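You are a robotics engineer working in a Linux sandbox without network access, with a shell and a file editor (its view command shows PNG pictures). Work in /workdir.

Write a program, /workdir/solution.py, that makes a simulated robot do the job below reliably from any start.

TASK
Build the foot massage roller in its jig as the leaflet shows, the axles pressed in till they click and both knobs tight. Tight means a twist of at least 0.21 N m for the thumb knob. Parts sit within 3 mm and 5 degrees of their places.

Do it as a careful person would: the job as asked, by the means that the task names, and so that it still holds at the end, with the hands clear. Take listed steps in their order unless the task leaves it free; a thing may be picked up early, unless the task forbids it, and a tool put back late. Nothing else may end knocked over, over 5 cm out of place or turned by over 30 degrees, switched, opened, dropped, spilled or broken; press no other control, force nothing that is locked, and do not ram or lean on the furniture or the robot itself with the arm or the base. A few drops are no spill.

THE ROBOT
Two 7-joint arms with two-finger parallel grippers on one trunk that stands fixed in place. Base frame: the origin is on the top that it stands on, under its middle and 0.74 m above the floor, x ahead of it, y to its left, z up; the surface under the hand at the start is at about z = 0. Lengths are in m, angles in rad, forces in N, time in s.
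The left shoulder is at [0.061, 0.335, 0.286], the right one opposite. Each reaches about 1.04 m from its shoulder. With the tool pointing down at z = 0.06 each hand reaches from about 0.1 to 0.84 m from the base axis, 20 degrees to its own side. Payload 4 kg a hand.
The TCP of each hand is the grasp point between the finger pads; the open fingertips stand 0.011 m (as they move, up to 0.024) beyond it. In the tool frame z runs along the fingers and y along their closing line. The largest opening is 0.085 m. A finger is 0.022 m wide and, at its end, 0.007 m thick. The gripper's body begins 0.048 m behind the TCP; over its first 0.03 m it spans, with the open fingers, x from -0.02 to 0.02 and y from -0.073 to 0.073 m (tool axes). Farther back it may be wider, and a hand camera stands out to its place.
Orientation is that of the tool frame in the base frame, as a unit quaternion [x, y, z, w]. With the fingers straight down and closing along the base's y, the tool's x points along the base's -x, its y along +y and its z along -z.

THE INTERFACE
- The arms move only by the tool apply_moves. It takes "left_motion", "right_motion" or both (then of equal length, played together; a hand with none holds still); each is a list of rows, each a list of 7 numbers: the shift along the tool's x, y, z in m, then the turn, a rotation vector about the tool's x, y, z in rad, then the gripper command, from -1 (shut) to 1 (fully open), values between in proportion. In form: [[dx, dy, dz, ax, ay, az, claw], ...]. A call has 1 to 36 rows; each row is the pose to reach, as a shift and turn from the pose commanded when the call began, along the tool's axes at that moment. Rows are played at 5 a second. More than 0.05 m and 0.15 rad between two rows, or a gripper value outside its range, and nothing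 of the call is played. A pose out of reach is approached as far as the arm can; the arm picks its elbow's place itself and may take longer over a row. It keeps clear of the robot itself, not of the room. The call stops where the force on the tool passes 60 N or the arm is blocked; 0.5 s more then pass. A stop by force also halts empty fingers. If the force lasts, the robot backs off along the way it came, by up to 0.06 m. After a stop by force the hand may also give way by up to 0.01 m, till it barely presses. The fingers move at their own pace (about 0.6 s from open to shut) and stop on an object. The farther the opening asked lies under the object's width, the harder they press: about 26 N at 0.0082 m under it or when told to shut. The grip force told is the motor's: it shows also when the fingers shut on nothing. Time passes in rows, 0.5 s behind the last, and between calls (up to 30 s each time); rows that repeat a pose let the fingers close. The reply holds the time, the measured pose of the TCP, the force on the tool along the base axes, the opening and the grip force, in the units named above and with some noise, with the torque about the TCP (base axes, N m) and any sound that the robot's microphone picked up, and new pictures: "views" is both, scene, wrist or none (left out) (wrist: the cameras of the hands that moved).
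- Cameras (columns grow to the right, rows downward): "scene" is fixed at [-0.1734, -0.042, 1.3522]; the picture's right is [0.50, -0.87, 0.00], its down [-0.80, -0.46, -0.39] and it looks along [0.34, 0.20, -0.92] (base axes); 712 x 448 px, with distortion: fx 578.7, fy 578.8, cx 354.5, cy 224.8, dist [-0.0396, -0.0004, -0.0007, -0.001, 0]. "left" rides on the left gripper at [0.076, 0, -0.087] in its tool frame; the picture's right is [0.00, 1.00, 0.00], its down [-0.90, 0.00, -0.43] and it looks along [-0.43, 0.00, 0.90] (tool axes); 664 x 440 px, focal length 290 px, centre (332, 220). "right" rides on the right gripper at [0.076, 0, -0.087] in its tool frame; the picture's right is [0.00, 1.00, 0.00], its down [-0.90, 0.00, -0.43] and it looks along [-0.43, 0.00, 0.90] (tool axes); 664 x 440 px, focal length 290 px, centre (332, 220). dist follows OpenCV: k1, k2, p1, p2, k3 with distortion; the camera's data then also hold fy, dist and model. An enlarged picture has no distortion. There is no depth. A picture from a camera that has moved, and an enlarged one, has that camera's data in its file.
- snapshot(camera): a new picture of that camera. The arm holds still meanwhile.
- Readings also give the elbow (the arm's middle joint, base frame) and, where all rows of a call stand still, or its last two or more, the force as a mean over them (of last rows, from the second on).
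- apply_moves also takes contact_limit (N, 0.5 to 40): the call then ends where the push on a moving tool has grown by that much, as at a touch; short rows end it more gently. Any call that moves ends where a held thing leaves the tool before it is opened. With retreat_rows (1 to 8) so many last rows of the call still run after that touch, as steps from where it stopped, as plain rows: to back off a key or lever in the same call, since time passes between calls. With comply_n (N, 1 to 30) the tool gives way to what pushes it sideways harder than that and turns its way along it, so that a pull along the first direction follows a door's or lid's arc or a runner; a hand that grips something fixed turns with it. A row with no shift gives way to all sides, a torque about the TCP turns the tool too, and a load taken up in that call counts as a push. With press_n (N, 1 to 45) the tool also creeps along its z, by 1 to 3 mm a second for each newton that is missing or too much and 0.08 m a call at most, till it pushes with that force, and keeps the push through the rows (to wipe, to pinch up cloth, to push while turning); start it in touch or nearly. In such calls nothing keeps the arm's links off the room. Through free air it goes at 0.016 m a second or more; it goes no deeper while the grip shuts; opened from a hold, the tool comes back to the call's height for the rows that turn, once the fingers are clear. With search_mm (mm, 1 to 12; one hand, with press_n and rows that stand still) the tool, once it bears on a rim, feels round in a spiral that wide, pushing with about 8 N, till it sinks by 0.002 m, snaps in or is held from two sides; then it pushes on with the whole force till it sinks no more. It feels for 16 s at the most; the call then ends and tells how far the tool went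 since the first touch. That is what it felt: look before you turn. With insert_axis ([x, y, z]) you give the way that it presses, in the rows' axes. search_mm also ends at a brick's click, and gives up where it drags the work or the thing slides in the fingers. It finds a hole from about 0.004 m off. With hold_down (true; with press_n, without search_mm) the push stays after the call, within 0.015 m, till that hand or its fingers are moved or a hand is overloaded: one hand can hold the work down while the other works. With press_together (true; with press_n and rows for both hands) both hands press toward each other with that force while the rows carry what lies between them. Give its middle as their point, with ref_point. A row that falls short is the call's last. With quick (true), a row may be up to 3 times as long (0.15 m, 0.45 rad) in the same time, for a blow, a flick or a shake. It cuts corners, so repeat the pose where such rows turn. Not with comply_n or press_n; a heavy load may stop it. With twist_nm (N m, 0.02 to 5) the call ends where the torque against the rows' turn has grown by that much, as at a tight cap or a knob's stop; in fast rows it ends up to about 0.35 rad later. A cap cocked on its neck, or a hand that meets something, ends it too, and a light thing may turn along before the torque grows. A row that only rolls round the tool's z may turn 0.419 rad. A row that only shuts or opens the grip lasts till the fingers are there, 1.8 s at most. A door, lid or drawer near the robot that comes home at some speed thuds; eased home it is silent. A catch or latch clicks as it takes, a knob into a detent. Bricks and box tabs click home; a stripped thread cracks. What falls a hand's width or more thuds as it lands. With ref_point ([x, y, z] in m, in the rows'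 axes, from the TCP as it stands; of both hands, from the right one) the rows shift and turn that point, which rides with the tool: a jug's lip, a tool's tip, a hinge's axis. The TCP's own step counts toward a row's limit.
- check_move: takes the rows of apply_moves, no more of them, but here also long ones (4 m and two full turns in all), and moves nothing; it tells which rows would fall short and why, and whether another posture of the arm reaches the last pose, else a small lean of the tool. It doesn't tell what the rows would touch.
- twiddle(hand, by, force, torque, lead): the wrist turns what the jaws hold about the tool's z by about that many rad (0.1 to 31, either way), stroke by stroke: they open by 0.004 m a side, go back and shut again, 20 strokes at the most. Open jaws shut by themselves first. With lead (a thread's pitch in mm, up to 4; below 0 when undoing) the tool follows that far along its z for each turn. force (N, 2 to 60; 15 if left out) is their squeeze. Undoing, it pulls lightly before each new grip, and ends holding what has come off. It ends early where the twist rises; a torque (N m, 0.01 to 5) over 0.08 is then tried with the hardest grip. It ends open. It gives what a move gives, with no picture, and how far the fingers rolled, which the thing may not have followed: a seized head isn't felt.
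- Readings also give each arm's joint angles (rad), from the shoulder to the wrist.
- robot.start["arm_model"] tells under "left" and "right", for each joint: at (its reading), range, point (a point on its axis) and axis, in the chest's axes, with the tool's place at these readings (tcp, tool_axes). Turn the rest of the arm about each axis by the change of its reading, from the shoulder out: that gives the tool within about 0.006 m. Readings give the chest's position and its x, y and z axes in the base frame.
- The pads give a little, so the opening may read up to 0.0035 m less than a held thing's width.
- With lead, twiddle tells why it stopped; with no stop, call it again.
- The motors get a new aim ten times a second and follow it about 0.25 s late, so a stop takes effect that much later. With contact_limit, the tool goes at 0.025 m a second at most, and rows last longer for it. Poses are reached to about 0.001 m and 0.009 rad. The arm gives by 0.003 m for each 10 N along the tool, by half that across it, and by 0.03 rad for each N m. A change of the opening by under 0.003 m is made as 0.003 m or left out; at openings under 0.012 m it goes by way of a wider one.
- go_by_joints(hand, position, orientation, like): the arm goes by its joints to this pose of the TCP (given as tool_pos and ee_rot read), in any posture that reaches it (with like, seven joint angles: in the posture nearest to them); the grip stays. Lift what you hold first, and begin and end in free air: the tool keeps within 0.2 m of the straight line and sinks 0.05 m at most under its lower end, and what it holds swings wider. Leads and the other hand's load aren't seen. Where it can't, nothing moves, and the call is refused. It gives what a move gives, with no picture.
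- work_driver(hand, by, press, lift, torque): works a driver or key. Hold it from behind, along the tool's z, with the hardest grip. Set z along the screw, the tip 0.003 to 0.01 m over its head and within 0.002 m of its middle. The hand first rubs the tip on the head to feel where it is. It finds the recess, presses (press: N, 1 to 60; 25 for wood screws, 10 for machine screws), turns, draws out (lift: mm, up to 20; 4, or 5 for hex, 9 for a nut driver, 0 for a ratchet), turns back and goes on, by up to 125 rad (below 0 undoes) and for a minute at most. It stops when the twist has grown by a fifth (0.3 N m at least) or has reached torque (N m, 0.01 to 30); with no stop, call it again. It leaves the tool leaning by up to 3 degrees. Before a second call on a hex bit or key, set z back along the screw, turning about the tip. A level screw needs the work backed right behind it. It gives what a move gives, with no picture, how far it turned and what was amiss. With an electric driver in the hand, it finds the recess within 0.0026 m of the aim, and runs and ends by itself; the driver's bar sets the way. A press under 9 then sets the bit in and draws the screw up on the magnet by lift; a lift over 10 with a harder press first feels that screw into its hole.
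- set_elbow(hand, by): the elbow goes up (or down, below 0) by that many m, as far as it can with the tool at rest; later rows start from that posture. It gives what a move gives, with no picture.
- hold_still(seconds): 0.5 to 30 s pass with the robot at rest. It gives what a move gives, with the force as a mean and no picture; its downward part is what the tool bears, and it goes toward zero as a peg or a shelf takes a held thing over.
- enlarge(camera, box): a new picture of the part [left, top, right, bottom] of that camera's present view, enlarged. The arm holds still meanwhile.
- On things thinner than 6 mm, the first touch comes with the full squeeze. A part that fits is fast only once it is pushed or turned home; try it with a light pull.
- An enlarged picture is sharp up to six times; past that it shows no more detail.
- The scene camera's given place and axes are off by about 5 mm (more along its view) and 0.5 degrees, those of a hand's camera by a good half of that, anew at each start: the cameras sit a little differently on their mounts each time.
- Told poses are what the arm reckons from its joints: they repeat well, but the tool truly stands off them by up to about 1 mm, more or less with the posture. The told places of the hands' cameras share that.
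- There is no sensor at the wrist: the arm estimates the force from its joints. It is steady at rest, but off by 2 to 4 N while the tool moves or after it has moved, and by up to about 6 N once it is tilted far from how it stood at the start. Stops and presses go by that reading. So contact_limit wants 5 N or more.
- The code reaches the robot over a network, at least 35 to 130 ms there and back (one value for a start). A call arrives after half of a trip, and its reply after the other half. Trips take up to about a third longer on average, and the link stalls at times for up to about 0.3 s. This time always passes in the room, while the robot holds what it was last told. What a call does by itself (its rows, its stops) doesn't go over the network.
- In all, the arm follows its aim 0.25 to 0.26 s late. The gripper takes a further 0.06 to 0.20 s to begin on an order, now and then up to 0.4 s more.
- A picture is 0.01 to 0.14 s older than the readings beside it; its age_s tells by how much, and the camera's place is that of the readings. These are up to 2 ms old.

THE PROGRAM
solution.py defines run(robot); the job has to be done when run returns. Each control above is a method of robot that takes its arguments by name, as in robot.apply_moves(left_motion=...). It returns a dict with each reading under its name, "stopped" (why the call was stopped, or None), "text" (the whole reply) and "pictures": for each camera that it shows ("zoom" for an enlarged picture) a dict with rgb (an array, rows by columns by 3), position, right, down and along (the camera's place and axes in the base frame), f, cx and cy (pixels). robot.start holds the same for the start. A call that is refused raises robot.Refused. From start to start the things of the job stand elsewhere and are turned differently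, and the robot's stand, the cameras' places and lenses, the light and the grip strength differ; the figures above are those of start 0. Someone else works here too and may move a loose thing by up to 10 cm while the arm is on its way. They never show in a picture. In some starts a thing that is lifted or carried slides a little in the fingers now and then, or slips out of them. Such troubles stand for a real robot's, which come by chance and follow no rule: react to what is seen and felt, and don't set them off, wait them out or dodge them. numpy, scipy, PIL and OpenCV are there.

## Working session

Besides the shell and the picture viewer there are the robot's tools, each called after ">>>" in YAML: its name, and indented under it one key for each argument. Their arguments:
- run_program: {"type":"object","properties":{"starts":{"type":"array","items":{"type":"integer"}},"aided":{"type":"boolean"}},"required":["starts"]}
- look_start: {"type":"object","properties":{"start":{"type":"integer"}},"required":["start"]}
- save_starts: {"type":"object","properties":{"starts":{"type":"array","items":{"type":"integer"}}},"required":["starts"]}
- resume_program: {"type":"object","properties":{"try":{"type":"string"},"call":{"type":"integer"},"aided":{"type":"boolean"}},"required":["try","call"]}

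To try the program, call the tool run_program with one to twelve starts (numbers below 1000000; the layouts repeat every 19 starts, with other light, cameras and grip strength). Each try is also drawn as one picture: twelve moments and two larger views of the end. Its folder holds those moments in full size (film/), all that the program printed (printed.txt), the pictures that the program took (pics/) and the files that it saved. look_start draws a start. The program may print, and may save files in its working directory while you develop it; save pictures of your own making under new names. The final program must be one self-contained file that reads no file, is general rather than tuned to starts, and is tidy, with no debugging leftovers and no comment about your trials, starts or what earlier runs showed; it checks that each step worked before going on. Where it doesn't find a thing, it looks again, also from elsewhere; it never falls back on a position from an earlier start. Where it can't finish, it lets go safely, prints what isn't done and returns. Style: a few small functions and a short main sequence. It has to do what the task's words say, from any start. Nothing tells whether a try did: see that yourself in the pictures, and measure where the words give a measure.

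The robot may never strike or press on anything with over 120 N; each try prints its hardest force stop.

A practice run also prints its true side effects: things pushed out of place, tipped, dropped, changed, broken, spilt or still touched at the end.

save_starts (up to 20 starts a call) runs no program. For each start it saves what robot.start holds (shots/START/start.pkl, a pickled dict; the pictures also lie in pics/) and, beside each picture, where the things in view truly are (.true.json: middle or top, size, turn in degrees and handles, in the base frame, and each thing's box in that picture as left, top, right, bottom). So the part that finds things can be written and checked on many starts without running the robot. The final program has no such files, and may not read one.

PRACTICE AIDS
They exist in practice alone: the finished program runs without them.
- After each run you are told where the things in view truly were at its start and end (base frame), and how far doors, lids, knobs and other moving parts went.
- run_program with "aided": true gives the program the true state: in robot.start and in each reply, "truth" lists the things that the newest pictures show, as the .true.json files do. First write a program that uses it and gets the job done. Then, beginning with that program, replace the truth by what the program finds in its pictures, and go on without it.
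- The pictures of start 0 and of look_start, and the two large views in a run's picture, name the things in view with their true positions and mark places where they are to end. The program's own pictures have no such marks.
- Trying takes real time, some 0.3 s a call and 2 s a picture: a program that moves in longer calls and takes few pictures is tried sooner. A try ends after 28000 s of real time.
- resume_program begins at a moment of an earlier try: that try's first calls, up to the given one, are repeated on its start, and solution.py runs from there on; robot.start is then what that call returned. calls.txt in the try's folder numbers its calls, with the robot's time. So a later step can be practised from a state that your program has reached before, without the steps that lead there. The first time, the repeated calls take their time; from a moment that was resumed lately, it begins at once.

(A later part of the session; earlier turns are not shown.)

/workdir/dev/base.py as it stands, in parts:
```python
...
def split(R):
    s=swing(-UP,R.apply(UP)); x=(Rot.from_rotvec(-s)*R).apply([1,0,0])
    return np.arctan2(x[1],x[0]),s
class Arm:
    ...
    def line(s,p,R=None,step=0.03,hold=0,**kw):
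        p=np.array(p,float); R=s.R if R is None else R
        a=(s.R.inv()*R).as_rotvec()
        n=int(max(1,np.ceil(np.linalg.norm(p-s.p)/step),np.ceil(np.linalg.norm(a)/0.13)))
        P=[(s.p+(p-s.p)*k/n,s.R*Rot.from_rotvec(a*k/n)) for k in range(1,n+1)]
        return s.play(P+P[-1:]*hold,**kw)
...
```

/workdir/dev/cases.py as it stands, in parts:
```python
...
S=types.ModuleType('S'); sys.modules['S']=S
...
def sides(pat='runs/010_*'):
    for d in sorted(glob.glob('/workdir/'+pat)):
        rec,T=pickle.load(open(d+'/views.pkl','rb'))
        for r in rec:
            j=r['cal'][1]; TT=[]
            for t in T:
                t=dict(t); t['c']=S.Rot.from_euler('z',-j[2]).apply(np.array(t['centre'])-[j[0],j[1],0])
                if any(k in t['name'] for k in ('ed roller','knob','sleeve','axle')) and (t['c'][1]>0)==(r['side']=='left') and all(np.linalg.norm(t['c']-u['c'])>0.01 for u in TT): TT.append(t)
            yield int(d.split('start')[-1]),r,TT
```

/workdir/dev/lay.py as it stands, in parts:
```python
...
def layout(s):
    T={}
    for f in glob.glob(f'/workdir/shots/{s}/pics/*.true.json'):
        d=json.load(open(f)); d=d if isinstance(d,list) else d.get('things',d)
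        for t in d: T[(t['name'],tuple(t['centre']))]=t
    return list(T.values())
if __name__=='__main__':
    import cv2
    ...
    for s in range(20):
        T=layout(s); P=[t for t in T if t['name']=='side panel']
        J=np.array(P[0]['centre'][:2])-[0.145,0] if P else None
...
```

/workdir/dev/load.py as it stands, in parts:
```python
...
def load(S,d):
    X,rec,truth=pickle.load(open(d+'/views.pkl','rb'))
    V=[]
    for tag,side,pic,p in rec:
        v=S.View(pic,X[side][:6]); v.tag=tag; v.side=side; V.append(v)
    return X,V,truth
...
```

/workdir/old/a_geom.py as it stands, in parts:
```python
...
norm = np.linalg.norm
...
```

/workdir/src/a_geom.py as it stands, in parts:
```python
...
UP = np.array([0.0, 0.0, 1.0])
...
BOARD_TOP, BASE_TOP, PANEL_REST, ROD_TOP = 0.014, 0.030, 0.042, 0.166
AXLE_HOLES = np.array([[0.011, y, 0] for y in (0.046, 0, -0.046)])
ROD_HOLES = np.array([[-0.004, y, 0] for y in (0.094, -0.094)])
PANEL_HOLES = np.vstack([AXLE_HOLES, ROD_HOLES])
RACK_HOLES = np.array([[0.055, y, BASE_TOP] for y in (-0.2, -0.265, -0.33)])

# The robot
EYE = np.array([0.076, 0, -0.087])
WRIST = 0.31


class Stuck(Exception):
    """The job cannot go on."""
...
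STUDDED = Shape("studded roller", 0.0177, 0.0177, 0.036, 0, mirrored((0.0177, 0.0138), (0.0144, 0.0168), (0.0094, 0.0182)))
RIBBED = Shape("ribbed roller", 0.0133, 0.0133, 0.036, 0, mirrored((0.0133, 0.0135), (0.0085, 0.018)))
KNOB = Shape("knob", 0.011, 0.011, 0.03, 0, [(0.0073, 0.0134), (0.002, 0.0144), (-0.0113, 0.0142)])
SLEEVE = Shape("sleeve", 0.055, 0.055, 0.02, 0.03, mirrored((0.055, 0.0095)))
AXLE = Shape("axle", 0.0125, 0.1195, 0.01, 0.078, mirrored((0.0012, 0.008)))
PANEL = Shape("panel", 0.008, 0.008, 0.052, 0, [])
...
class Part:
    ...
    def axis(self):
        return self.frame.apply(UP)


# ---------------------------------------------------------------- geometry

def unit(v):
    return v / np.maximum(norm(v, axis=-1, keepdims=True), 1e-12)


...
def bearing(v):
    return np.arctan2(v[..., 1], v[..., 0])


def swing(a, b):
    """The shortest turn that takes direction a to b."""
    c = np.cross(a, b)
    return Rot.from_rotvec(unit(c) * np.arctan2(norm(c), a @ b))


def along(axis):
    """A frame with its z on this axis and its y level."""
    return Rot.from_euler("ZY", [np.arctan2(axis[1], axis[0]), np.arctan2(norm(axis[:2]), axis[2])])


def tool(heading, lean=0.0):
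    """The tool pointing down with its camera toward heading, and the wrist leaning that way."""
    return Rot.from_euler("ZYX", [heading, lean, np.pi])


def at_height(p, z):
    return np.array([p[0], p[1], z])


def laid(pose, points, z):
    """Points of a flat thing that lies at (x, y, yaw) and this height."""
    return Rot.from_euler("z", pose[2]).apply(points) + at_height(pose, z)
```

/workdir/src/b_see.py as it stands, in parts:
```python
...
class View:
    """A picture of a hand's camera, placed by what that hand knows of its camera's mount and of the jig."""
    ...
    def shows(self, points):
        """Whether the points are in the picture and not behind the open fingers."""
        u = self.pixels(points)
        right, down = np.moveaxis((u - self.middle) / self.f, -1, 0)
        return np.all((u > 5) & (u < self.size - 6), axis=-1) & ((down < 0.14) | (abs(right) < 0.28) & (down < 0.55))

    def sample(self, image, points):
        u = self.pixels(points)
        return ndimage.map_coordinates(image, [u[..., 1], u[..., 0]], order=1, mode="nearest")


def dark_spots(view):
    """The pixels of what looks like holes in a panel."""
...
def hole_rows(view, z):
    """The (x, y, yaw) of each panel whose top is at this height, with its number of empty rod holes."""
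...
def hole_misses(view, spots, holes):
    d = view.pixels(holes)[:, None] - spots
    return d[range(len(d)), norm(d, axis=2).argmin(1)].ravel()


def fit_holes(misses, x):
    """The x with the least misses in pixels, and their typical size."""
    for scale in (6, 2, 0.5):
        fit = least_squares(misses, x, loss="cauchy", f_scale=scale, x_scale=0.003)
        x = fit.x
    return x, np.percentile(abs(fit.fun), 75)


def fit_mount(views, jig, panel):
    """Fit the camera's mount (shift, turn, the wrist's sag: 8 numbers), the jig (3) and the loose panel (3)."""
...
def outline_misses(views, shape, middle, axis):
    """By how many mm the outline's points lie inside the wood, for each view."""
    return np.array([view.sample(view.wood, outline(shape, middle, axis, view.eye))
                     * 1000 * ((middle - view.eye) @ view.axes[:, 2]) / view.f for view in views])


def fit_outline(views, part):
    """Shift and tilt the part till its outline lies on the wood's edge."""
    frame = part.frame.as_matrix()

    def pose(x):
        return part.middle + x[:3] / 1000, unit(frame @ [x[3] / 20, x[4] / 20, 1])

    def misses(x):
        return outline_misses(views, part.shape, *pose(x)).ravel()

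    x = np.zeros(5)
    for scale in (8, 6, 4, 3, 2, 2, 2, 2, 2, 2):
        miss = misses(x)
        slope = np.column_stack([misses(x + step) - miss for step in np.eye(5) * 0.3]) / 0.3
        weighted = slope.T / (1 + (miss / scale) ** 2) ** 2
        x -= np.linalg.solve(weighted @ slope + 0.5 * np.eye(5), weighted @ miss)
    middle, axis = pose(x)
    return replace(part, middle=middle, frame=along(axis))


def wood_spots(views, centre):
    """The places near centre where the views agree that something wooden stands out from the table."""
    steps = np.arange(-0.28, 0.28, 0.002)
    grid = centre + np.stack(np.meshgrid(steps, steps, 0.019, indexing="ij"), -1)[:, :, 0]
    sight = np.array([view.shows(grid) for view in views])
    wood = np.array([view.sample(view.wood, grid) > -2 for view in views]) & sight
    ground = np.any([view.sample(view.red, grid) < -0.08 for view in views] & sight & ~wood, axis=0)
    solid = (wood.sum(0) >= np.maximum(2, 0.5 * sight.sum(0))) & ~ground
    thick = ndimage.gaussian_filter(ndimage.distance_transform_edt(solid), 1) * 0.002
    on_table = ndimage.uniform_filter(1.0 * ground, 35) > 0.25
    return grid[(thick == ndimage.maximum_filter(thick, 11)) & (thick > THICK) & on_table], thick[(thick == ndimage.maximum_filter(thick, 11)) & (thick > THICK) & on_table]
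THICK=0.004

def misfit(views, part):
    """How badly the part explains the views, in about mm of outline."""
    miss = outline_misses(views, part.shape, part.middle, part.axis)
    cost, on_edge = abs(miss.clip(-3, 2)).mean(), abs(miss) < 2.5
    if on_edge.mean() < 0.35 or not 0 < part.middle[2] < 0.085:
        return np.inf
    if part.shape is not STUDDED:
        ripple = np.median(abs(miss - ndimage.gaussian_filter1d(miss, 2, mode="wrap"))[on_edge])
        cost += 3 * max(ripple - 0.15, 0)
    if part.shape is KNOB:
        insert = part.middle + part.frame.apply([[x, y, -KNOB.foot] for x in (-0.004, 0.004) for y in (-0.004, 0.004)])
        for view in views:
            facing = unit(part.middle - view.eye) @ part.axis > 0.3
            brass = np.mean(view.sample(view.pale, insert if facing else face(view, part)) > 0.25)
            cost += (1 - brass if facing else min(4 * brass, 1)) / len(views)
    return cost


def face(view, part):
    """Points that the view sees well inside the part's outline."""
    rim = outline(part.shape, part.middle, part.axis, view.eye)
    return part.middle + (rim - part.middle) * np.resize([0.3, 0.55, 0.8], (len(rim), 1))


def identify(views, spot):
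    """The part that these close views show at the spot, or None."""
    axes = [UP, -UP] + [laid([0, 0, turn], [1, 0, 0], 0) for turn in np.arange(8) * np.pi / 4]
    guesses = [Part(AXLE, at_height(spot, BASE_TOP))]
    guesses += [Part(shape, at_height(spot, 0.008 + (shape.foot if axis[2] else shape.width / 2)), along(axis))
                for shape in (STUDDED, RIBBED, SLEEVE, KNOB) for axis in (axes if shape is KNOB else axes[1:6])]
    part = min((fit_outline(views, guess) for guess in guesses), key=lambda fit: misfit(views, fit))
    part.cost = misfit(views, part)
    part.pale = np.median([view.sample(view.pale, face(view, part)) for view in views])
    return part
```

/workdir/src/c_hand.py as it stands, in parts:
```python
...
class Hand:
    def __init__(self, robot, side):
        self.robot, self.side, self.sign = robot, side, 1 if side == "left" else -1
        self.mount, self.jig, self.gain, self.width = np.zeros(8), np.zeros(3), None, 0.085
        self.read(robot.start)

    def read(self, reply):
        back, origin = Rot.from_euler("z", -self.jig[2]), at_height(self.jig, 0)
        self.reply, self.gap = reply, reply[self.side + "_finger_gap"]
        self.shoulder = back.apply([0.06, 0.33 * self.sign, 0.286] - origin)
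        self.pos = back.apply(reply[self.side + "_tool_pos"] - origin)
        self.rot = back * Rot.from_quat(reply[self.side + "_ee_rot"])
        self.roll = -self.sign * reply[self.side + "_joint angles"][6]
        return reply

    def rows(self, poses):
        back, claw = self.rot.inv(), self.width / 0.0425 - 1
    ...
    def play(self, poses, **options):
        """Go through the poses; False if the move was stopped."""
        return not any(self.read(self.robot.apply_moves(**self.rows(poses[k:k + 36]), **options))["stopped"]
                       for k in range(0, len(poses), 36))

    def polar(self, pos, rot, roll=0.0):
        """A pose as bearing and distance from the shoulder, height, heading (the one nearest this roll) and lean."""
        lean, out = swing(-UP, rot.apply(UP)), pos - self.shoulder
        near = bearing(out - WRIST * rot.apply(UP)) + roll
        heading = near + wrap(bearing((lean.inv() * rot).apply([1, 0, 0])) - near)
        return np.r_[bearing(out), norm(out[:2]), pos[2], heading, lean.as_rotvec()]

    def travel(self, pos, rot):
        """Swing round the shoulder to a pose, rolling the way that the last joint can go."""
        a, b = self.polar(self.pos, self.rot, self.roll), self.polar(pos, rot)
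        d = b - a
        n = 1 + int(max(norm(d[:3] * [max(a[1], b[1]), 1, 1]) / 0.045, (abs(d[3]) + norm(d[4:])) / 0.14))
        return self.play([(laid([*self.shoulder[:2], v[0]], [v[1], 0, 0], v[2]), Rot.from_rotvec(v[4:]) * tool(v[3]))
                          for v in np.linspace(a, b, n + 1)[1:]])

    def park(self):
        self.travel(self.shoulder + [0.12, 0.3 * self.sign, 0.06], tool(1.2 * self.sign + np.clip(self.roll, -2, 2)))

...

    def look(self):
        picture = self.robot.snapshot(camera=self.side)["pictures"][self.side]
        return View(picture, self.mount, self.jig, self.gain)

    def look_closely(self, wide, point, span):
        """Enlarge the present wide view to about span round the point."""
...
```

```bash
cd /workdir && python - <<'E'
s=open('src/a_geom.py').read()
s=s.replace('''RACK_HOLES = np.array([[0.055, y, BASE_TOP] for y in (-0.2, -0.265, -0.33)])
''','''AXLE_TOP, COLLAR_TOP = 0.151, 0.033

# What stands fast, as upright blocks: x, y, half sizes along x and y, radius added to them, top
FIXTURES = ([(0, 0, 9, 9, 0, 0), (0.08, 0, 0.165, 0.41, 0, BOARD_TOP)]  # table, board
            + [(0, 0, 0.04, 0.127, 0, BASE_TOP), (0.055, -0.265, 0.018, 0.096, 0, BASE_TOP)]  # jig, rack
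            + [(x, y, 0, 0, 0.004, ROD_TOP) for x, y, _ in ROD_HOLES]  # rods
            + [(0.145, y, 0.037, 0.006, 0, 0.026) for y in (-0.06, 0.06)]  # the loose panel's rests
            + [(x, 0.176 + 0.068 * k, 0, 0, 0.004, 0.025) for x in (-0.03, 0.05, 0.13) for k in range(4)]  # pegs
            + [(0.46 + 0.03 * k, 0, 0.2, 0.26, 0, 0.075 * (k + 1)) for k in range(4)])  # the leaning leaflet
''')
s=s.replace('''WRIST = 0.31
''','''WRIST, UPPER_ARM, FOREARM = 0.31, 0.42, 0.314
CLEAR = 0.21  # a TCP at this height passes over everything on the board
HEADINGS = np.arange(24) * np.pi / 12
LEANS = np.radians([0, 10, -10, 20, -20, 32, -32, 45, -45, 135, -135])
''')
s=s.replace('''    return Rot.from_euler("ZYX", [heading, lean, np.pi])''','''    return Rot.from_euler("ZYX", np.stack(np.broadcast_arrays(heading, lean, np.pi), axis=-1))''')
s=s.replace('''        return self.frame.apply(UP)
''','''        return self.frame.apply(UP)

    def block(self):
        shape, axis = self.shape, self.axis
        centre, half = self.middle + axis * (shape.top - shape.foot) / 2, abs(axis) * (shape.top + shape.foot) / 2
        return *centre[:2], *half[:2], shape.width / 2, centre[2] + half[2] + norm(axis[:2]) * shape.width / 2
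''')
open('src/a_geom.py','w').write(s)

s=open('src/b_see.py').read()
a=s.index('def fit_outline'); b=s.index('def wood_spots')
s=s[:a]+'''def fit_outline(views, part, freedoms=np.eye(6)):
    """Move the part till its outline lies on the wood's edge. A freedom is a shift of its middle and of its axis."""
    start, moves = np.r_[part.middle, part.axis], freedoms * np.repeat([0.001, 0.05], 3)

    def misses(x):
        pose = start + x @ moves
        return outline_misses(views, part.shape, pose[:3], unit(pose[3:])).ravel()

    x, steps = np.zeros(len(moves)), np.eye(len(moves))
    for scale in (8, 6, 4, 3, 2, 2, 2, 2):
        miss = misses(x)
        slope = np.column_stack([misses(x + 0.3 * step) - miss for step in steps]) / 0.3
        weighted = slope.T / (1 + (miss / scale) ** 2) ** 2
        x -= np.linalg.solve(weighted @ slope + 0.5 * steps, weighted @ miss)
    pose = start + x @ moves
    return replace(part, middle=pose[:3], frame=along(pose[3:]))


'''+s[b:]
a=s.index('    return grid[(thick'); b=s.index('def misfit')
s=s[:a]+'''    spots = grid[(thick == ndimage.maximum_filter(thick, 11)) & (thick > 0.0055) & on_table]
    spots = spots[np.all(abs(spots - centre) < [0.21, 0.17, 1], axis=1)]
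    return [spot for k, spot in enumerate(spots) if np.all(norm(spots[:k] - spot, axis=1) > 0.02)]


'''+s[b:]
a=s.index('    part.cost = misfit')
s=s[:a]+'''    if misfit(views, part) > 1.35:
        return None
    axis = part.axis if part.shape is KNOB or part.axis[2] > 0 else -part.axis
    part.frame = along(UP if part.shape is AXLE or axis[2] > 0.985 else axis)
    for ground in (0, BOARD_TOP):
        if part.axis[2] == 1 and part.shape is not AXLE and abs(part.middle[2] - ground - part.shape.foot) < 0.004:
            part.middle[2] = ground + part.shape.foot
    part.pale = part.shape in (STUDDED, RIBBED) and np.median([v.sample(v.pale, face(v, part)) for v in views]) > 0.03
    return part


def find_panel(views):
    """The loose panel, by its five holes, or None."""
    for pose in [pose for view in views for pose, rod_holes in hole_rows(view, PANEL_REST) if rod_holes == 2]:
        seen = [(view, dark_spots(view)) for view in views if view.shows(at_height(pose, PANEL_REST))]

        def misses(x):
            holes = Rot.from_euler("xyz", x[3:]).apply(PANEL_HOLES + PANEL.top * UP) + x[:3]
            return np.concatenate([x[3:5] * 20, *(hole_misses(view, spots, holes) for view, spots in seen)])

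        x, miss = fit_holes(misses, np.r_[pose[:2], PANEL_REST - PANEL.top, 0, 0, pose[2]])
        if seen and miss < 0.8 and 0 < x[2] < 0.06:
            return Part(PANEL, x[:3], Rot.from_euler("xyz", x[3:]))
    return None


def find_again(view, part):
    """The part as this view shows it, or None if it is no longer at its place."""
    seen = find_panel([view]) if part.shape is PANEL else fit_outline([view], part, np.eye(6)[:2])
    if seen and norm(seen.middle - part.middle) < 0.007 and (part.shape is PANEL or misfit([view], seen) < 1.6):
        return seen
    return None


'''
open('src/b_see.py','w').write(s)

s=open('src/c_hand.py').read()
s=s.replace('''None, 0.085
''','''None, 0.085
        self.clicks = 0
''')
s=s.replace('''        return reply

    def rows''','''        self.clicks += "snap" in reply["text"] or "click" in reply["text"]
        return reply

    def rows''')
a=s.index('    def park'); b=s.index('    def look(')
s=s[:a]+'''    def line(self, pos, rot, step=0.03, **options):
        turn = (self.rot.inv() * rot).as_rotvec()
        n = 1 + int(max(norm(pos - self.pos) / step, norm(turn) / 0.14))
        return self.play([(self.pos + (pos - self.pos) * t, self.rot * Rot.from_rotvec(turn * t))
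                          for t in np.arange(1, n + 1) / n], **options)

    def settle(self, pos, rot, drop=0.0):
        """Correct the pose till the point that far below the TCP stands right."""
        point = rot.inv().apply(-drop * UP)
        for _ in range(5):
            miss = pos + rot.apply(point) - self.pos - self.rot.apply(point)
            if norm(miss * [1, 1, 0.4]) < 0.0006:
                break
            self.line(self.pos + 0.7 * miss, self.rot)

    def grip(self, width):
        self.width = width
        self.play([(self.pos, self.rot)] * 2)

    def press(self, force, rows, **options):
        self.play([(self.pos, self.rot)] * rows, press_n=force, insert_axis=self.rot.inv().apply(-UP).tolist(), **options)

    def holds(self, shape):
        return abs(self.gap - shape.width + 0.001) < 0.004

    def above(self, pos, z):
        """The place over pos at height z, kept off the arm's own base."""
        out = (pos - self.shoulder) * [1, 1, 0]
        return at_height(self.shoulder, z) + unit(out) * np.maximum(norm(out, axis=-1, keepdims=True), 0.15)

    def rise(self, z=CLEAR):
        if self.pos[2] < z - 0.003:
            self.line(self.above(self.pos, z), self.rot)

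    def park(self):
        self.rise()
        pos = self.shoulder + [0.12, 0.3 * self.sign, 0.06]
        if norm(self.pos - pos) > 0.03:
            self.travel(pos, tool(1.2 * self.sign + np.clip(self.roll, -2, 2)))

    def strain(self, pos, rot):
        """A cost for each pose that passes 20 where the arm, elbow up, is at a limit."""
        out = pos - WRIST * rot.apply(UP) - self.shoulder
        reach = norm(out, axis=-1)
        bend = np.arccos(np.clip((FOREARM ** 2 + reach ** 2 - UPPER_ARM ** 2) / (2 * FOREARM * reach), -1, 1))
        forearm = (rot.inv() * Rot.from_rotvec(unit(np.cross(UP, out)) * bend[..., None])).apply(unit(out))
        roll, wrist = abs(bearing(forearm)), np.arccos(forearm[..., 2].clip(-1, 1))
        ahead = np.sum(out * unit((pos - self.shoulder) * [1, 1, 0]), axis=-1)
        margins = [reach - 0.245, 0.725 - reach, ahead - 0.1, (2.04 - wrist) / 5, (wrist - 0.25) / 5, (2.75 - roll) / 10]
        return 20 * np.exp(-np.min(margins, axis=0) / 0.008) + 0.1 * roll

    def look_from(self, eye, target):
        """Bring the camera to eye, or as near as the arm lets it, and take a view of the target."""
        out = eye - self.shoulder
        eye = laid([*self.shoulder[:2], bearing(out)], [np.clip(norm(out[:2]), 0.18, 0.55), 0, 0], eye[2])
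        rots = Rot.concatenate([swing(rot.apply([-0.2, 0, 0.98]), unit(target - eye)) * rot for rot in tool(HEADINGS)])
        places = eye - rots.apply(EYE)
        turns = np.array([self.polar(*pose)[3] for pose in zip(places, rots)]) - self.polar(self.pos, self.rot, self.roll)[3]
        k = np.argmin(self.strain(places, rots) + 0.3 * abs(turns))
        self.rise()
        self.width = 0.085
        self.travel(places[k], rots[k])
        return self.look()

'''+s[b:]
s=s.rstrip()+'''

    def calibrate(self, jig, panel):
        """Measure the camera's mount, its colours and the jig from four sides; returns the panel's (x, y, yaw)."""
        out, way, views = at_height((jig + panel) / 2, 0) - self.shoulder, np.copysign(1, self.roll), []
        for roll, z, aside in ((2.4, 0.22, 0), (0.8, 0.32, 0.1), (-0.8, 0.22, 0), (-2.4, 0.32, -0.1)):
            distance = np.clip(norm(out[:2]), 0.25, 0.79 - 0.6 * z)
            self.travel(laid([*self.shoulder[:2], bearing(out)], [distance, way * aside, 0], z), tool(bearing(out) + way * roll))
            self.play([(self.pos, self.rot)])
            views.append(self.look())
        x, miss = fit_mount(views, jig, panel)
        if miss > 0.6:
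            return None
        board = laid(x[8:11], np.linspace([0.075, -0.12, 0], [0.075, 0.12, 0], 30), BOARD_TOP)
        blue = np.array([np.median(np.hstack([v.sample(v.rgb[..., k], board[v.shows(board)]) for v in views])) for k in range(3)])
        self.mount, self.jig, self.gain = x[:8], x[8:11], [0.86, 1, 1.08] * (blue[1] / blue)
        self.read(self.reply)
        return x[11:]


'''
open('src/c_hand.py','w').write(s)
E
cat > src/d_plan.py <<'E'
# ---------------------------------------------------------------- planning

def gripper_balls(width):
    """Balls (x, y, z, radius) that fill the gripper at this opening, in the tool's axes."""
    pad = width / 2
    tip = np.sqrt(0.057 ** 2 - (pad - 0.005) ** 2) - 0.0325
    finger = [(0.008, pad + 0.0035, tip - 0.0035, 0.0035), (0.007, pad + 0.005, tip - 0.017, 0.005),
              (0.005, pad + 0.01, tip - 0.033, 0.009), (0.012, pad + 0.005, tip - 0.05, 0.008),
              (0.004, pad + 0.021, tip - 0.052, 0.011), (0.006, 0.058, -0.075, 0.014), (0.008, 0.018, -0.078, 0.02)]
    balls = [(a * x, b * y, z, r) for x, y, z, r in finger for a in (1, -1) for b in (1, -1)]
    return np.array(balls + [(0.08, 0, -0.1, 0.032)] + [(0, 0, -z, 0.047) for z in (0.125, 0.18, 0.24, WRIST)])


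def distances(points, blocks):
    """From each point to each block."""
    off = abs(points[..., None, :2] - blocks[:, :2]) - blocks[:, 2:4]
    aside = norm(np.maximum(off, 0), axis=-1) + np.minimum(off.max(-1), 0) - blocks[:, 4]
    return np.maximum(aside, points[..., None, 2] - blocks[:, 5])


def grasps(part):
    """The tool's poses on a part: places and quaternions, by the way it is held and by turns that keep that hold."""
    lean, heading = np.meshgrid(LEANS, HEADINGS, indexing="ij")
    if part.shape is PANEL:
        lean, heading = np.zeros((2, 1)), np.array([[0.5], [-0.5]]) * np.pi
    rots = part.frame * tool(heading.ravel(), lean.ravel())
    depth = 0.0165 + 0.0065 * abs(np.sin(2 * lean.reshape(-1, 1)))
    places = part.middle + part.axis * part.shape.hold - rots.apply(UP) * depth
    return np.hstack([places, rots.as_quat()]).reshape(*lean.shape, 7)


def grasp_costs(hands, poses, width, blocks):
    """The cost of each hand in each pose: infinite where it is out of reach or the gripper has no room."""
    flat = poses.reshape(-1, 7)
    axes, costs = Rot.from_quat(flat[:, 3:]).as_matrix(), np.full((len(hands), len(flat)), np.inf)
    usable = (axes[:, 2, 2] < -0.55) & (abs(axes[:, 2, 1]) < 0.3)
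    if usable.any():
        places, axes, balls = flat[usable, :3], axes[usable], gripper_balls(width)
        room = (distances(places[:, None] + balls[:, :3] @ axes.mT, blocks) - balls[:, 3:]).min(1)
        tight = 20 * np.exp(-room.clip(-0.01) / 0.0015).sum(1)
        cost = np.array([tight + hand.strain(places, Rot.from_matrix(axes)) for hand in hands])
        costs[:, usable] = np.where(cost < 20, cost, np.inf) + 3 * norm(axes[:, :2, 2], axis=1) + 10 * abs(axes[:, 2, 1])
    return costs.reshape(len(hands), *poses.shape[:2])


def resting_places(shape, blocks):
    """Free places on the board where a part can be put down to be taken anew."""
    spots = np.array([[x, y, BOARD_TOP] for x in (0.01, 0.09, 0.18) for y in np.arange(-5, 6) * 0.0695])
    spots = spots[distances(spots, blocks[blocks[:, 5] > BOARD_TOP]).min(1) > 0.035]
    places = [Part(shape, spot + shape.foot * UP) for spot in spots]
    if shape is KNOB:
        places += [Part(shape, spot + shape.width / 2 * UP, tool(turn, -np.pi / 2)) for spot in spots for turn in HEADINGS[::6]]
    return [] if shape in (AXLE, PANEL) else places


@dataclass
class Move:
    """One carry. A grasp is the hold's index and the turn's index into grasps()."""
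    hand: Hand
    part: Part
    source: tuple  # (the part by the end that is to be up, grasp)
    target: tuple  # (where it goes, grasp)
    refuge: tuple  # (where it can be put down if it doesn't go in, grasp)


def plan(hands, parts, goal, blocks):
    """The first carry of the cheapest way to bring one of the parts to goal (None: to any resting place)."""
    shape = parts[0].shape
    ends = (1, -1) if shape in (STUDDED, RIBBED, SLEEVE) else (1,)
    sources = [(part, part if end > 0 else replace(part, frame=along(-part.axis))) for part in parts for end in ends]
    nodes = sources + [(None, place) for place in resting_places(shape, blocks(None)) + [goal] * bool(goal)]
    cost = np.array([grasp_costs(hands, grasps(place), shape.width + (0.016 if own else 0.008), blocks(own))
                     for own, place in nodes])
    if goal and shape is KNOB:
        cost[-1, :, 1:] = np.inf
    best, n = cost.min(-1), len(sources)
    both = best[:, None] + best[n:] + 4
    step, to_go = both.min((2, 3)), np.array([np.inf if goal and place is not goal else 0 for _, place in nodes[n:]])
    for _ in range(3):
        to_go = np.minimum(to_go, (step[n:] + to_go).min(1, initial=np.inf))
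    total = both[:n] + to_go[:, None, None]
    if not np.isfinite(total).any():
        return None
    a, b, hand, hold = np.unravel_index(total.argmin(), total.shape)
    refuges = [k for k in range(n, len(nodes) - 1) if nodes[k][1].axis[2] > 0.9 and np.isfinite(best[k, hand, hold])]
    c = min(refuges, key=lambda k: best[k, hand, hold] + to_go[k - n], default=a)
    return Move(hands[hand], nodes[a][0], *((nodes[k][1], (hold, cost[k, hand, hold].argmin())) for k in (a, b + n, c)))


def tool_pose(part, grasp):
    pose = grasps(part)[grasp]
    return pose[:3], Rot.from_quat(pose[3:])


E
cat > src/e_job.py <<'E'
# ---------------------------------------------------------------- handling

def carry_height(shape):
    return CLEAR + shape.foot + shape.hold


def pick(hand, part, grasp):
    """Take the part, if it is still there, and lift it."""
    pos, rot = tool_pose(part, grasp)
    closing = rot.apply([0, 1, 0])
    up = 0.055 * unit(UP - closing * closing[2])
    hand.rise()
    hand.width = part.shape.width + (0.03 if part.shape is PANEL else 0.016)
    hand.travel(hand.above(pos, CLEAR), rot)
    hand.line(pos + up, rot)
    seen = find_again(hand.look(), part)
    if not seen:
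        return False
    pos, rot = tool_pose(seen, grasp)
    hand.line(pos + 0.001 * UP, rot, 0.005, contact_limit=10)
    if norm(hand.pos - pos) < 0.005:
        hand.settle(pos, rot)
        hand.grip(0)
    if not hand.holds(part.shape):
        hand.grip(part.shape.width + 0.016)
    hand.line(pos + up, rot, 0.015)
    hand.rise(carry_height(part.shape))
    return hand.holds(part.shape)


def let_go(hand):
    hand.grip(min(hand.gap + 0.01, 0.085))
    hand.line(hand.pos + 0.03 * UP, hand.rot, 0.015)
    hand.rise()


def put_down(hand, place, grasp):
    pos, rot = tool_pose(place, grasp)
    hand.rise(carry_height(place.shape))
    hand.travel(hand.above(pos, carry_height(place.shape)), rot)
    hand.line(pos + 0.02 * UP, rot)
    hand.line(pos - 0.006 * UP, rot, 0.002, contact_limit=6)
    let_go(hand)


def lower_on(hand, goal, grasp, entry):
    """Lower the held part to its place, which begins to guide it where its foot is at the height entry."""
    pos, rot = tool_pose(goal, grasp)
    drop = pos[2] - goal.middle[2] + goal.shape.foot
    start = at_height(pos, entry + drop + 0.008)
    hand.travel(at_height(pos, carry_height(goal.shape)), rot)
    hand.line(start, rot)
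    hand.settle(start, rot, drop)
    if not hand.holds(goal.shape) or norm(hand.pos - start) > 0.004:
        return False
    for _ in range(2):
        hand.line(at_height(hand.pos, pos[2] - 0.001), hand.rot, 0.004, contact_limit=8)
        if hand.pos[2] < pos[2] + 0.004 or not hand.holds(goal.shape):
            break
        hand.press(10, 4, search_mm=4)
    return hand.holds(goal.shape) and hand.pos[2] < pos[2] + 0.004


def press_in(hand, goal, grasp):
    """Press an axle in till it clicks: in the grip, and failing that with the shut fingertips on its top."""
    clicks = hand.clicks
    if not lower_on(hand, goal, grasp, BASE_TOP):
        return False
    if hand.clicks == clicks:
        hand.press(25, 7)
    let_go(hand)
    if hand.clicks == clicks:
        rot = swing(hand.rot.apply(UP), -UP) * hand.rot
        hand.grip(0)
        hand.line(at_height(goal.middle, AXLE_TOP + 0.035), rot)
        hand.settle(at_height(goal.middle, AXLE_TOP + 0.03), rot)
        hand.line(at_height(hand.pos, AXLE_TOP + 0.02), rot, 0.003, contact_limit=8)
        hand.press(35, 8)
        hand.rise()
    if hand.clicks == clicks:
        print("An axle was pressed home, but no click was heard.")
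    return True


def slide_on(hand, goal, grasp):
    """Bring a part down its axle or rods as far as the fingers reach, and let it go."""
    roller = goal.shape in (STUDDED, RIBBED)
    if not lower_on(hand, goal, grasp, AXLE_TOP if roller else ROD_TOP):
        return False
    let_go(hand)
    return True


def screw_on(hand, goal, grasp):
    if not lower_on(hand, goal, grasp, ROD_TOP):
        return False
    rolled = 0
    for _ in range(5):
        reply = hand.read(hand.robot.twiddle(hand=hand.side, by=31, lead=1.25, torque=0.3))
        rolled += reply["fingers rolled"]
        if reply["stopped"]:
            break
    let_go(hand)
    return True


class Bench:
    """The two hands and what they know of the parts."""

    def __init__(self, robot):
        self.hands = [Hand(robot, "right"), Hand(robot, "left")]
        self.loose, self.fitted = [], []

    def use(self, hand):
        for other in self.hands:
            if other is not hand:
                other.park()
        return hand

    def blocks(self, leave_out):
        right, left = (hand.shoulder[:2] for hand in self.hands)
        robot = [(*right, 0, 0, 0.055, 0.35), (*left, 0, 0, 0.055, 0.35), (*((right + left) / 2 - [0.04, 0]), 0, 0, 0.06, 1)]
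        return np.array(FIXTURES + robot + [part.block() for part in self.loose + self.fitted if part is not leave_out])

    def find_jig(self, hand):
        self.use(hand)
        for x, y in ((0.3, 0.14), (0.36, 0), (0.36, 0.28), (0.45, 0.14), (0.3, -0.14)):
            view = hand.look_from(np.array([x, y + 0.04 * hand.sign, 0.44]), np.array([x + 0.03, y, 0]))
            jigs = [pose for pose, rod_holes in hole_rows(view, BASE_TOP) if rod_holes < 2 and abs(pose[2]) < 1.5]
            panels = [pose for pose, rod_holes in hole_rows(view, PANEL_REST) if rod_holes == 2]
            panel = hand.calibrate(jigs[0], panels[0]) if jigs and panels else None
            if panel is not None:
                middle = laid([0, 0, -hand.jig[2]], at_height(panel - hand.jig, 0), PANEL_REST - PANEL.top)
                self.loose = [part for part in self.loose if part.shape is not PANEL]
                self.loose.append(Part(PANEL, middle, Rot.from_euler("z", panel[2] - hand.jig[2])))
                return
        raise Stuck("the jig was not found")

    def survey(self, x, y):
        """Look at the table round (x, y) from four sides, and add the parts that are new there."""
        centre = np.array([x, y, 0])
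        hand = self.use(min(self.hands, key=lambda h: (h.gain is None, norm(h.shoulder - centre))))
        eyes = centre + np.array([[-0.04, -0.22, 0.44], [-0.12, 0, 0.48], [0.14, 0.04, 0.44], [-0.06, 0.24, 0.42]]) * [1, hand.sign, 1]
        views = [hand.look_from(eye, centre) for eye in eyes]
        if all(part.shape is not PANEL for part in self.loose + self.fitted):
            self.loose += filter(None, [find_panel(views)])
        spots = [spot for spot in wood_spots(views, centre) if self.is_new(spot)]
        close = [[] for _ in spots]
        for eye in eyes[::-1] if spots else []:
            wide = hand.look_from(eye, centre)
            for spot, seen in zip(spots, close):
                if wide.shows(spot):
                    seen.append(hand.look_closely(wide, spot + 0.02 * UP, 0.14))
        for spot, seen in zip(spots, close):
            part = identify(seen, spot) if len(seen) > 1 else None
            if part and self.is_new(part.middle):
                self.loose.append(part)

    def is_new(self, spot):
        in_jig = abs(spot[0]) < 0.03 and abs(spot[1]) < 0.12
        return not in_jig and all(norm((part.middle - spot)[:2]) > 0.018 for part in self.loose)

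    def find(self, shape, pale):
        """The loose parts of this kind; if none is known, look for them, first where the kit has them."""
        side = 1 if shape in (STUDDED, RIBBED) else -1
        regions = iter([(0.05, 0.28), (0.08, 0), (-0.1, 0.2), (0.12, 0.42), (-0.1, 0.42), (0.05, -0.28), (-0.1, -0.1)])
        while not (parts := [part for part in self.loose if part.shape is shape and part.pale == pale]):
            x, y = next(regions, (None, None))
            if x is None:
                raise Stuck("it was not found")
            self.survey(x, side * y)
        return parts

    def next_move(self, goal):
        """The next carry toward goal; if the parts for it are hemmed in, one that takes a neighbour away."""
        parts = self.find(goal.shape, goal.pale)
        move = plan(self.hands, parts, goal, self.blocks)
        for other in sorted(self.loose, key=lambda part: norm(part.middle - parts[0].middle))[1:3]:
            move = move or plan(self.hands, [other], None, self.blocks)
        if not move:
            raise Stuck("no hand can get at it")
        return move

    def fit(self, goal, fasten):
        """Bring a part like goal to its place, regrasping it as often as needed, and fasten it there."""
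        for _ in range(10):
            move = self.next_move(goal)
            hand, aside = self.use(move.hand), move.target
            self.loose.remove(move.part)
            if not pick(hand, *move.source):
                self.survey(*move.part.middle[:2])
                continue
            if move.target[0] is goal:
                if fasten(hand, *move.target):
                    self.fitted.append(goal)
                    return
                aside = move.refuge
            if hand.holds(move.part.shape):
                put_down(hand, *aside)
                self.survey(*aside[0].middle[:2])
        raise Stuck("it does not go in")


def leaflet():
    """The steps in their order, each a part at the place where the fingers leave it, and how it gets there."""
    steps = [(Part(AXLE, at_height(hole, AXLE_TOP - AXLE.top)), press_in) for hole in AXLE_HOLES]
    stacks = [COLLAR_TOP] * 3
    layers = [((STUDDED, True), (RIBBED, False), (STUDDED, True)), ((STUDDED, False), (RIBBED, True), (STUDDED, False)),
              ((STUDDED, True), (RIBBED, True), (STUDDED, True)), (None, (RIBBED, False), None)]
    for k, (shape, pale) in [(k, roller) for layer in layers for k, roller in enumerate(layer) if roller]:
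        z = max(stacks[k] + shape.foot, AXLE_TOP - 0.058)
        steps.append((Part(shape, at_height(AXLE_HOLES[k], z), pale=pale), slide_on))
        stacks[k] += 2 * shape.foot
    steps += [(Part(SLEEVE, at_height(hole, BASE_TOP + SLEEVE.foot)), slide_on) for hole in ROD_HOLES]
    steps += [(Part(PANEL, (BASE_TOP + 2 * SLEEVE.foot + PANEL.foot) * UP), slide_on)]
    return steps + [(Part(KNOB, at_height(hole, ROD_TOP - 0.003 + KNOB.foot)), screw_on) for hole in ROD_HOLES]


def run(robot):
    bench, steps = Bench(robot), leaflet()
    try:
        for hand in bench.hands:
            bench.find_jig(hand)
        bench.survey(0.05, 0.28)
        bench.survey(0.05, -0.28)
        while steps:
            bench.fit(*steps[0])
            steps.pop(0)
    except (Stuck, robot.Refused) as trouble:
        print(f"Stopped at the {steps[0][0].shape.name}: {trouble}. Not fitted:", ", ".join(s[0].shape.name for s in steps))
    bench.use(None)
E
cat > dev/log.py <<'E'


# ======== development logging
import pickle, traceback
np.set_printoptions(suppress=True, linewidth=250)
_REC=[]; _B=[None]
def _t(): return max(h.reply['time'] for h in _B[0].hands)
def _p(p): return 'None' if p is None else f"{'pale ' if p.pale else ''}{p.shape.name} {(p.middle*1000).round(1)} ax {p.axis.round(2)}"
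def _pack(v):
    p=dict(v.picture); p['rgb']=cv2.imencode('.png',p['rgb'])[1]; return p
def _wrap(owner,name,after=None,before=None):
    f=getattr(owner,name) if owner else globals()[name]
    def g(*a,**k):
        if before: before(*a,**k)
        r=f(*a,**k)
        if after: after(r,*a,**k)
        return r
    if owner: setattr(owner,name,g)
    else: globals()[name]=g
def _extra(h): return [l for l in h.reply['text'].split('\n') if not l.startswith(('left','right','chest','time'))]
def _play(r,h,poses,**o):
    e=_extra(h); err=norm(h.pos-poses[-1][0]); rerr=(h.rot.inv()*poses[-1][1]).magnitude()
    if o.get('press_n') or e or err>0.008 or rerr>0.05: print('   play',h.reply['time'],h.side[0],(h.pos*1000).round(1),f'err {err*1000:.1f} {rerr:.2f}',{k:v for k,v in o.items() if k!='insert_axis'},'F',h.reply[h.side+'_wrist_force'],'gap',h.gap,e, h.reply[h.side+'_joint angles'] if not o else '')
_wrap(Hand,'play',_play)
def _inhand(h,shape,tag):
    r=h.robot.snapshot(camera=h.side); w=View(r['pictures'][h.side],h.mount,h.jig)
    T=[t for t in r.get('truth') or [] if shape.name in t['name']]; t=None; rel=None
    for q in T: q['c']=Rot.from_euler('z',-h.jig[2]).apply(np.array(q['centre'])-at_height(h.jig,0))
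    if T: t=min(T,key=lambda t:norm(t['c']-h.pos)); rel=(h.rot.inv().apply(t['c']-h.pos)*1000).round(1)
    print('   hand',tag,h.reply['time'],'gap',h.gap,'rel',rel,'tilt',t and t['tilt'],'q',np.round(h.reply[h.side+'_joint angles'],1))
    z=h.look_closely(w,h.pos+h.rot.apply(UP)*(0.016+shape.hold*0.6),0.075 if shape.hold==0 else 0.11) if shape is not PANEL else w
    _REC.append(dict(kind='hand',tag=tag,shape=shape.name,cal=(h.mount,h.jig,h.gain),wide=_pack(w),zoom=_pack(z),pos=h.pos,quat=h.rot.as_quat(),truth=t,time=h.reply['time'],gap=h.gap))
_CUR=[None]
def _move(m,b,goal):
    _CUR[0]=m.part.shape
    print(f'{_t():.0f} MOVE',m.hand.side,_p(m.source[0]),'lean',round(np.degrees(LEANS[m.source[1][0]])),'head',m.source[1][1]*15,'->','GOAL' if m.target[0] is goal else 'rest',(m.target[0].middle*1000).round(),m.target[0].axis.round(1),'head',m.target[1][1]*15)
_wrap(Bench,'next_move',_move)
_wrap(Bench,'__init__',lambda r,b,robot:_B.__setitem__(0,b))
_wrap(Hand,'grip',lambda r,h,w: w==0 and h.gap>0.004 and _inhand(h,_CUR[0],'shut'))
_wrap(Hand,'settle',lambda r,h,pos,rot,drop=0: drop and _inhand(h,_CUR[0],'over'))
_wrap(None,'pick',lambda r,*a: r or print('   PICK FAILED gap',a[0].gap))
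_wrap(None,'lower_on',lambda r,h,*a: print('   lowered' if r else '   LOWER FAILED',(h.pos*1000).round(1),h.gap))
def _again(r,v,p):
    s=None if p.shape is PANEL else fit_outline([v],p,np.eye(6)[:2])
    print('   again',r and ((r.middle-p.middle)*1000).round(1),s and round(misfit([v],s),2))
    h=[h for h in _B[0].hands if norm(h.pos-v.eye)<0.13][0]
    _REC.append(dict(kind='again',cal=(h.mount,h.jig,h.gain),wide=_pack(v),shape=p.shape.name,middle=p.middle,axis=p.axis,ok=bool(r),time=_t()))
_wrap(None,'find_again',_again)
_wrap(None,'identify',lambda r,V,s: print('   seen',s[:2].round(3),len(V),_p(r),r and round(misfit(V,r),2)))
_wrap(None,'fit_mount',lambda r,*a: print('cal',(r[0]*1000).round(1),round(r[1],2)))
_wrap(Bench,'survey',before=lambda b,x,y: print(f'{_t():.0f} SURVEY {x:.2f} {y:.2f}'))
_run=run
def run(robot):
    tw=robot.twiddle
    def twiddle(**k):
        r=tw(**k); print('   twiddle',r['time'],k,r[k['hand']+'_tool_pos'],r[k['hand']+'_moment'],[l for l in r['text'].split('\n') if not l.startswith(('left','right','chest','time'))]); return r
    robot.twiddle=twiddle
    try: _run(robot)
    except Exception: print('CRASH',traceback.format_exc())
    print(f'{_t():.0f} END')
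    try:
        h=_B[0].hands[1]; ims=[]
        for eye in ([0.24,0.05,0.36],):
            w=h.look_from(np.array(eye),np.array([0,0,0.09])); ims.append(h.look_closely(w,np.array([0,0,0.1]),0.2).rgb[:,:,::-1])
            T=robot.snapshot(camera='left').get('truth') or []
        cv2.imwrite('final.png',np.hstack(ims)); h.park()
        for t in sorted(T,key=lambda t:t['name']): print('TRUE',t['name'],((np.array(t['centre'])-at_height(h.jig,0))*1000).round(),t['tilt'])
    except Exception: print(traceback.format_exc())
    pickle.dump(_REC,open('rec.pkl','wb'))
    print(' '*3000)
E
cat > mk.sh <<'E'
cd /workdir; if [ "$1" = final ]; then cat src/*.py > solution.py; else cat src/*.py dev/log.py $1 > solution.py; fi; python -c "import solution"
E
sh mk.sh; wc -l src/*
```

```text
  122 src/a_geom.py
  215 src/b_see.py
  138 src/c_hand.py
   94 src/d_plan.py
  231 src/e_job.py
  800 total
```

```bash
cd /workdir && cat > dev/dry.py <<'E'
from cases import *
from lay import layout
from multiprocessing import Pool
import os
def bench(s):
    T=layout(s)
    for d in glob.glob(f'/workdir/runs/*010_start{s+19}'): T+=pickle.load(open(d+'/views.pkl','rb'))[1]
    if s==0: T+=layout(19)
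    J=np.array([t for t in T if t['name']=='side panel'][0]['centre'])*[1,1,0]-[0.145,0,0]
    B=S.Bench(types.SimpleNamespace(start=pickle.load(open('/workdir/shots/0/start.pkl','rb'))))
    for h in B.hands: h.jig=J; h.read(h.reply)
    for t in T:
        sh=[q for q in (S.STUDDED,S.RIBBED,S.KNOB,S.SLEEVE,S.AXLE,S.PANEL) if q.name in t['name']]
        if not sh: continue
        c=np.array(t['centre'])-J-[0,0,0.0547*(sh[0] is S.AXLE)]; a=np.radians(t['tilt'])
        if t['tilt']==0 and sh[0] not in (S.AXLE,S.PANEL): c[2]=sh[0].foot+0.014*(c[2]-sh[0].foot>0.007)
        if all(np.linalg.norm(p.middle-c)>0.01 for p in B.loose): B.loose.append(S.Part(sh[0],c,S.along(np.array([-np.sin(a),0,np.cos(a)])) if a else S.Rot.identity(),'pale' in t['name']))
    return B,J
def f(s):
    B,J=bench(s); out=[]; t0=time.time()
    for goal,_ in S.leaflet():
        for k in range(5):
            if not [p for p in B.loose if p.shape is goal.shape and p.pale==goal.pale]: out.append('?'); break
            try: m=B.next_move(goal)
            except S.Stuck as e: out.append(f'STUCK({goal.shape.name} {[p.middle.round(3).tolist() for p in B.find(goal.shape,goal.pale)]})'); break
            B.loose.remove(m.part); lean=round(np.degrees(S.LEANS[m.source[1][0]])) if goal.shape is not S.PANEL else 0
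            n=m.part.shape.name[:2]; out.append((n.upper() if m.hand.side=='left' else n)+(str(lean) if lean else '')+('' if m.target[0] is goal else '>'))
            if m.target[0] is goal: break
            B.loose.append(S.replace(m.target[0],pale=m.part.pale,frame=S.along(m.target[0].axis)))
        B.fitted.append(goal)
    return f'{s} '+' '.join(out)+f' {time.time()-t0:.0f}s'
if __name__=='__main__':
    for l in Pool(2).imap(f,[int(a) for a in sys.argv[1:]] or range(19)): print(l)
E
python dev/dry.py 2>&1 | tail -30
```

```text
0 ax ax ax ST10 RI10 ST st-10 RI10 ST ST20 ri45> ri st20 RI20 sl sl pa kn KN 21s
1 ax ax ax ST RI10 ST ST RI ri-10> RI10> ST20> RI10> ST10> st-10 RI ST10 RI sl sl pa KN ? 22s
2 ax ax ax ST32 RI10 ST10 ST> st RI20 ST32> st ST10 RI20 ST10 RI10 sl sl pa KN KN-135> kn-45> kn 17s
3 ax AX ax ST ri-10 ST10 st RI ST ST45 ri RI10> RI> ri> ri> ri> ri sl sl pa ? ? 17s
4 ax ax ax ST RI ST ST RI st-10 ST10 ri-10 ST32 RI20 sl sl pa KN ? 12s
5 ax ax ax ST RI10 ST ST RI st10 ST-45> st10 ri-10 RI10> RI> RI> RI> RI> RI sl sl pa ? ? 16s
6 ax ax ax ST ri-10 st st RI st10> st-45> ST st ri ST10 ri10 sl sl PA ? ? 11s
7 ax ax ax ST RI ST10 ST RI st-20> RI10> ST20> ST10> ST10> ST RI st-10 RI10 sl sl pa ? ? 17s
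8 AX10 ax ax ST10 RI10 ST ST10 RI-10 st-20> st ST RI10 ? RI10 SL10 sl PA KN ? 12s
9 ax ax ax ST RI ST10 ST RI st-10 ST10 ri10 ? RI32 sl sl pa KN ? 12s
10 AX10 ax ax ST10 RI10 ST ST10 RI-10 st-20> st ST RI10 ST10 RI10 SL10 sl PA ? ? 11s
11 ax ax ax ST RI10 ST st RI ST10 ST10 ri-10 ST45 RI10 sl sl pa KN KN20> KN 14s
12 ax AX ax ST RI ST10 st RI st ST10 ri10 st20 RI32 sl sl pa ? ? 11s
13 ax ax ax ST RI ST10 ST RI st-10 ST20 ri-10 ST32 ? sl sl pa KN ? 10s
14 ax ax ax ST32 RI10 ST10 ST10> st RI20 ST32> st ST10 RI20 ST32 RI20 sl sl pa ? ? 10s
15 ax ax AX ST10 RI10 st-10 st ri ST10 ST10 RI ST20 RI10 sl sl pa KN KN 14s
16 ax ax ax ST ri st st ri ST st-10 ri st10 RI sl sl PA ? ? 9s
17 ax ax ax ST RI ST ST RI st-10 ST10 ri20 ST32 ? sl sl pa KN ? 10s
18 ax ax ax st RI st ST ri st ST10 RI st20 ri sl sl PA ? ? 10s
```

```bash
cd /workdir && cat > dev/t11.py <<'E'
from dry import *
B,J=bench(int(sys.argv[1])); h=B.hands[1]
for p in B.loose:
  if abs(p.axis[2])<0.5:
    for e in (1,-1):
        q=S.replace(p,frame=S.along(e*p.axis)); G=S.grasps(q); bl=B.blocks(p)
        for i in range(len(S.LEANS)):
            for j in (0,12):
                pos,rot=S.tool_pose(q,(i,j)); z=rot.apply(S.UP)
                if z[2]<-0.55 and z[0]<0 and i<9:
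                    b=S.gripper_balls(0.052); d=S.distances(pos+rot.apply(b[:,:3]),bl)-b[:,3:]; k=np.unravel_index(d.argmin(),d.shape)
                    print(p.middle.round(3),np.degrees(S.LEANS[i]),j,d.min().round(4),b[k[0]].round(3),bl[k[1]].round(3),h.strain(pos,rot))
E
python dev/t11.py 1; python dev/t11.py 5
```

```text
[-0.114  0.167  0.017] 45.0 12 0.0068 [-0.007  0.031  0.003  0.005] [0.08  0.    0.165 0.41  0.    0.014] 2458.3306872494913
[-0.114  0.167  0.017] -45.0 0 -0.0096 [ 0.08   0.    -0.1    0.032] [0.05  0.176 0.    0.    0.004 0.025] 0.0008955488359332656
[-0.111  0.355  0.017] 45.0 12 0.0068 [-0.007  0.031  0.003  0.005] [0.08  0.    0.165 0.41  0.    0.014] 377.10715564466295
[-0.111  0.355  0.017] -45.0 0 -0.0055 [ 0.08   0.    -0.1    0.032] [0.05  0.38  0.    0.    0.004 0.025] 0.0156713595988654
[-0.109  0.241  0.017] 45.0 12 0.0068 [-0.007  0.031  0.003  0.005] [0.08  0.    0.165 0.41  0.    0.014] 1556.1659623352598
[-0.109  0.241  0.017] -45.0 0 -0.0178 [ 0.08   0.    -0.1    0.032] [0.064 0.228 0.    0.    0.018 0.041] 0.004350359463949124
```

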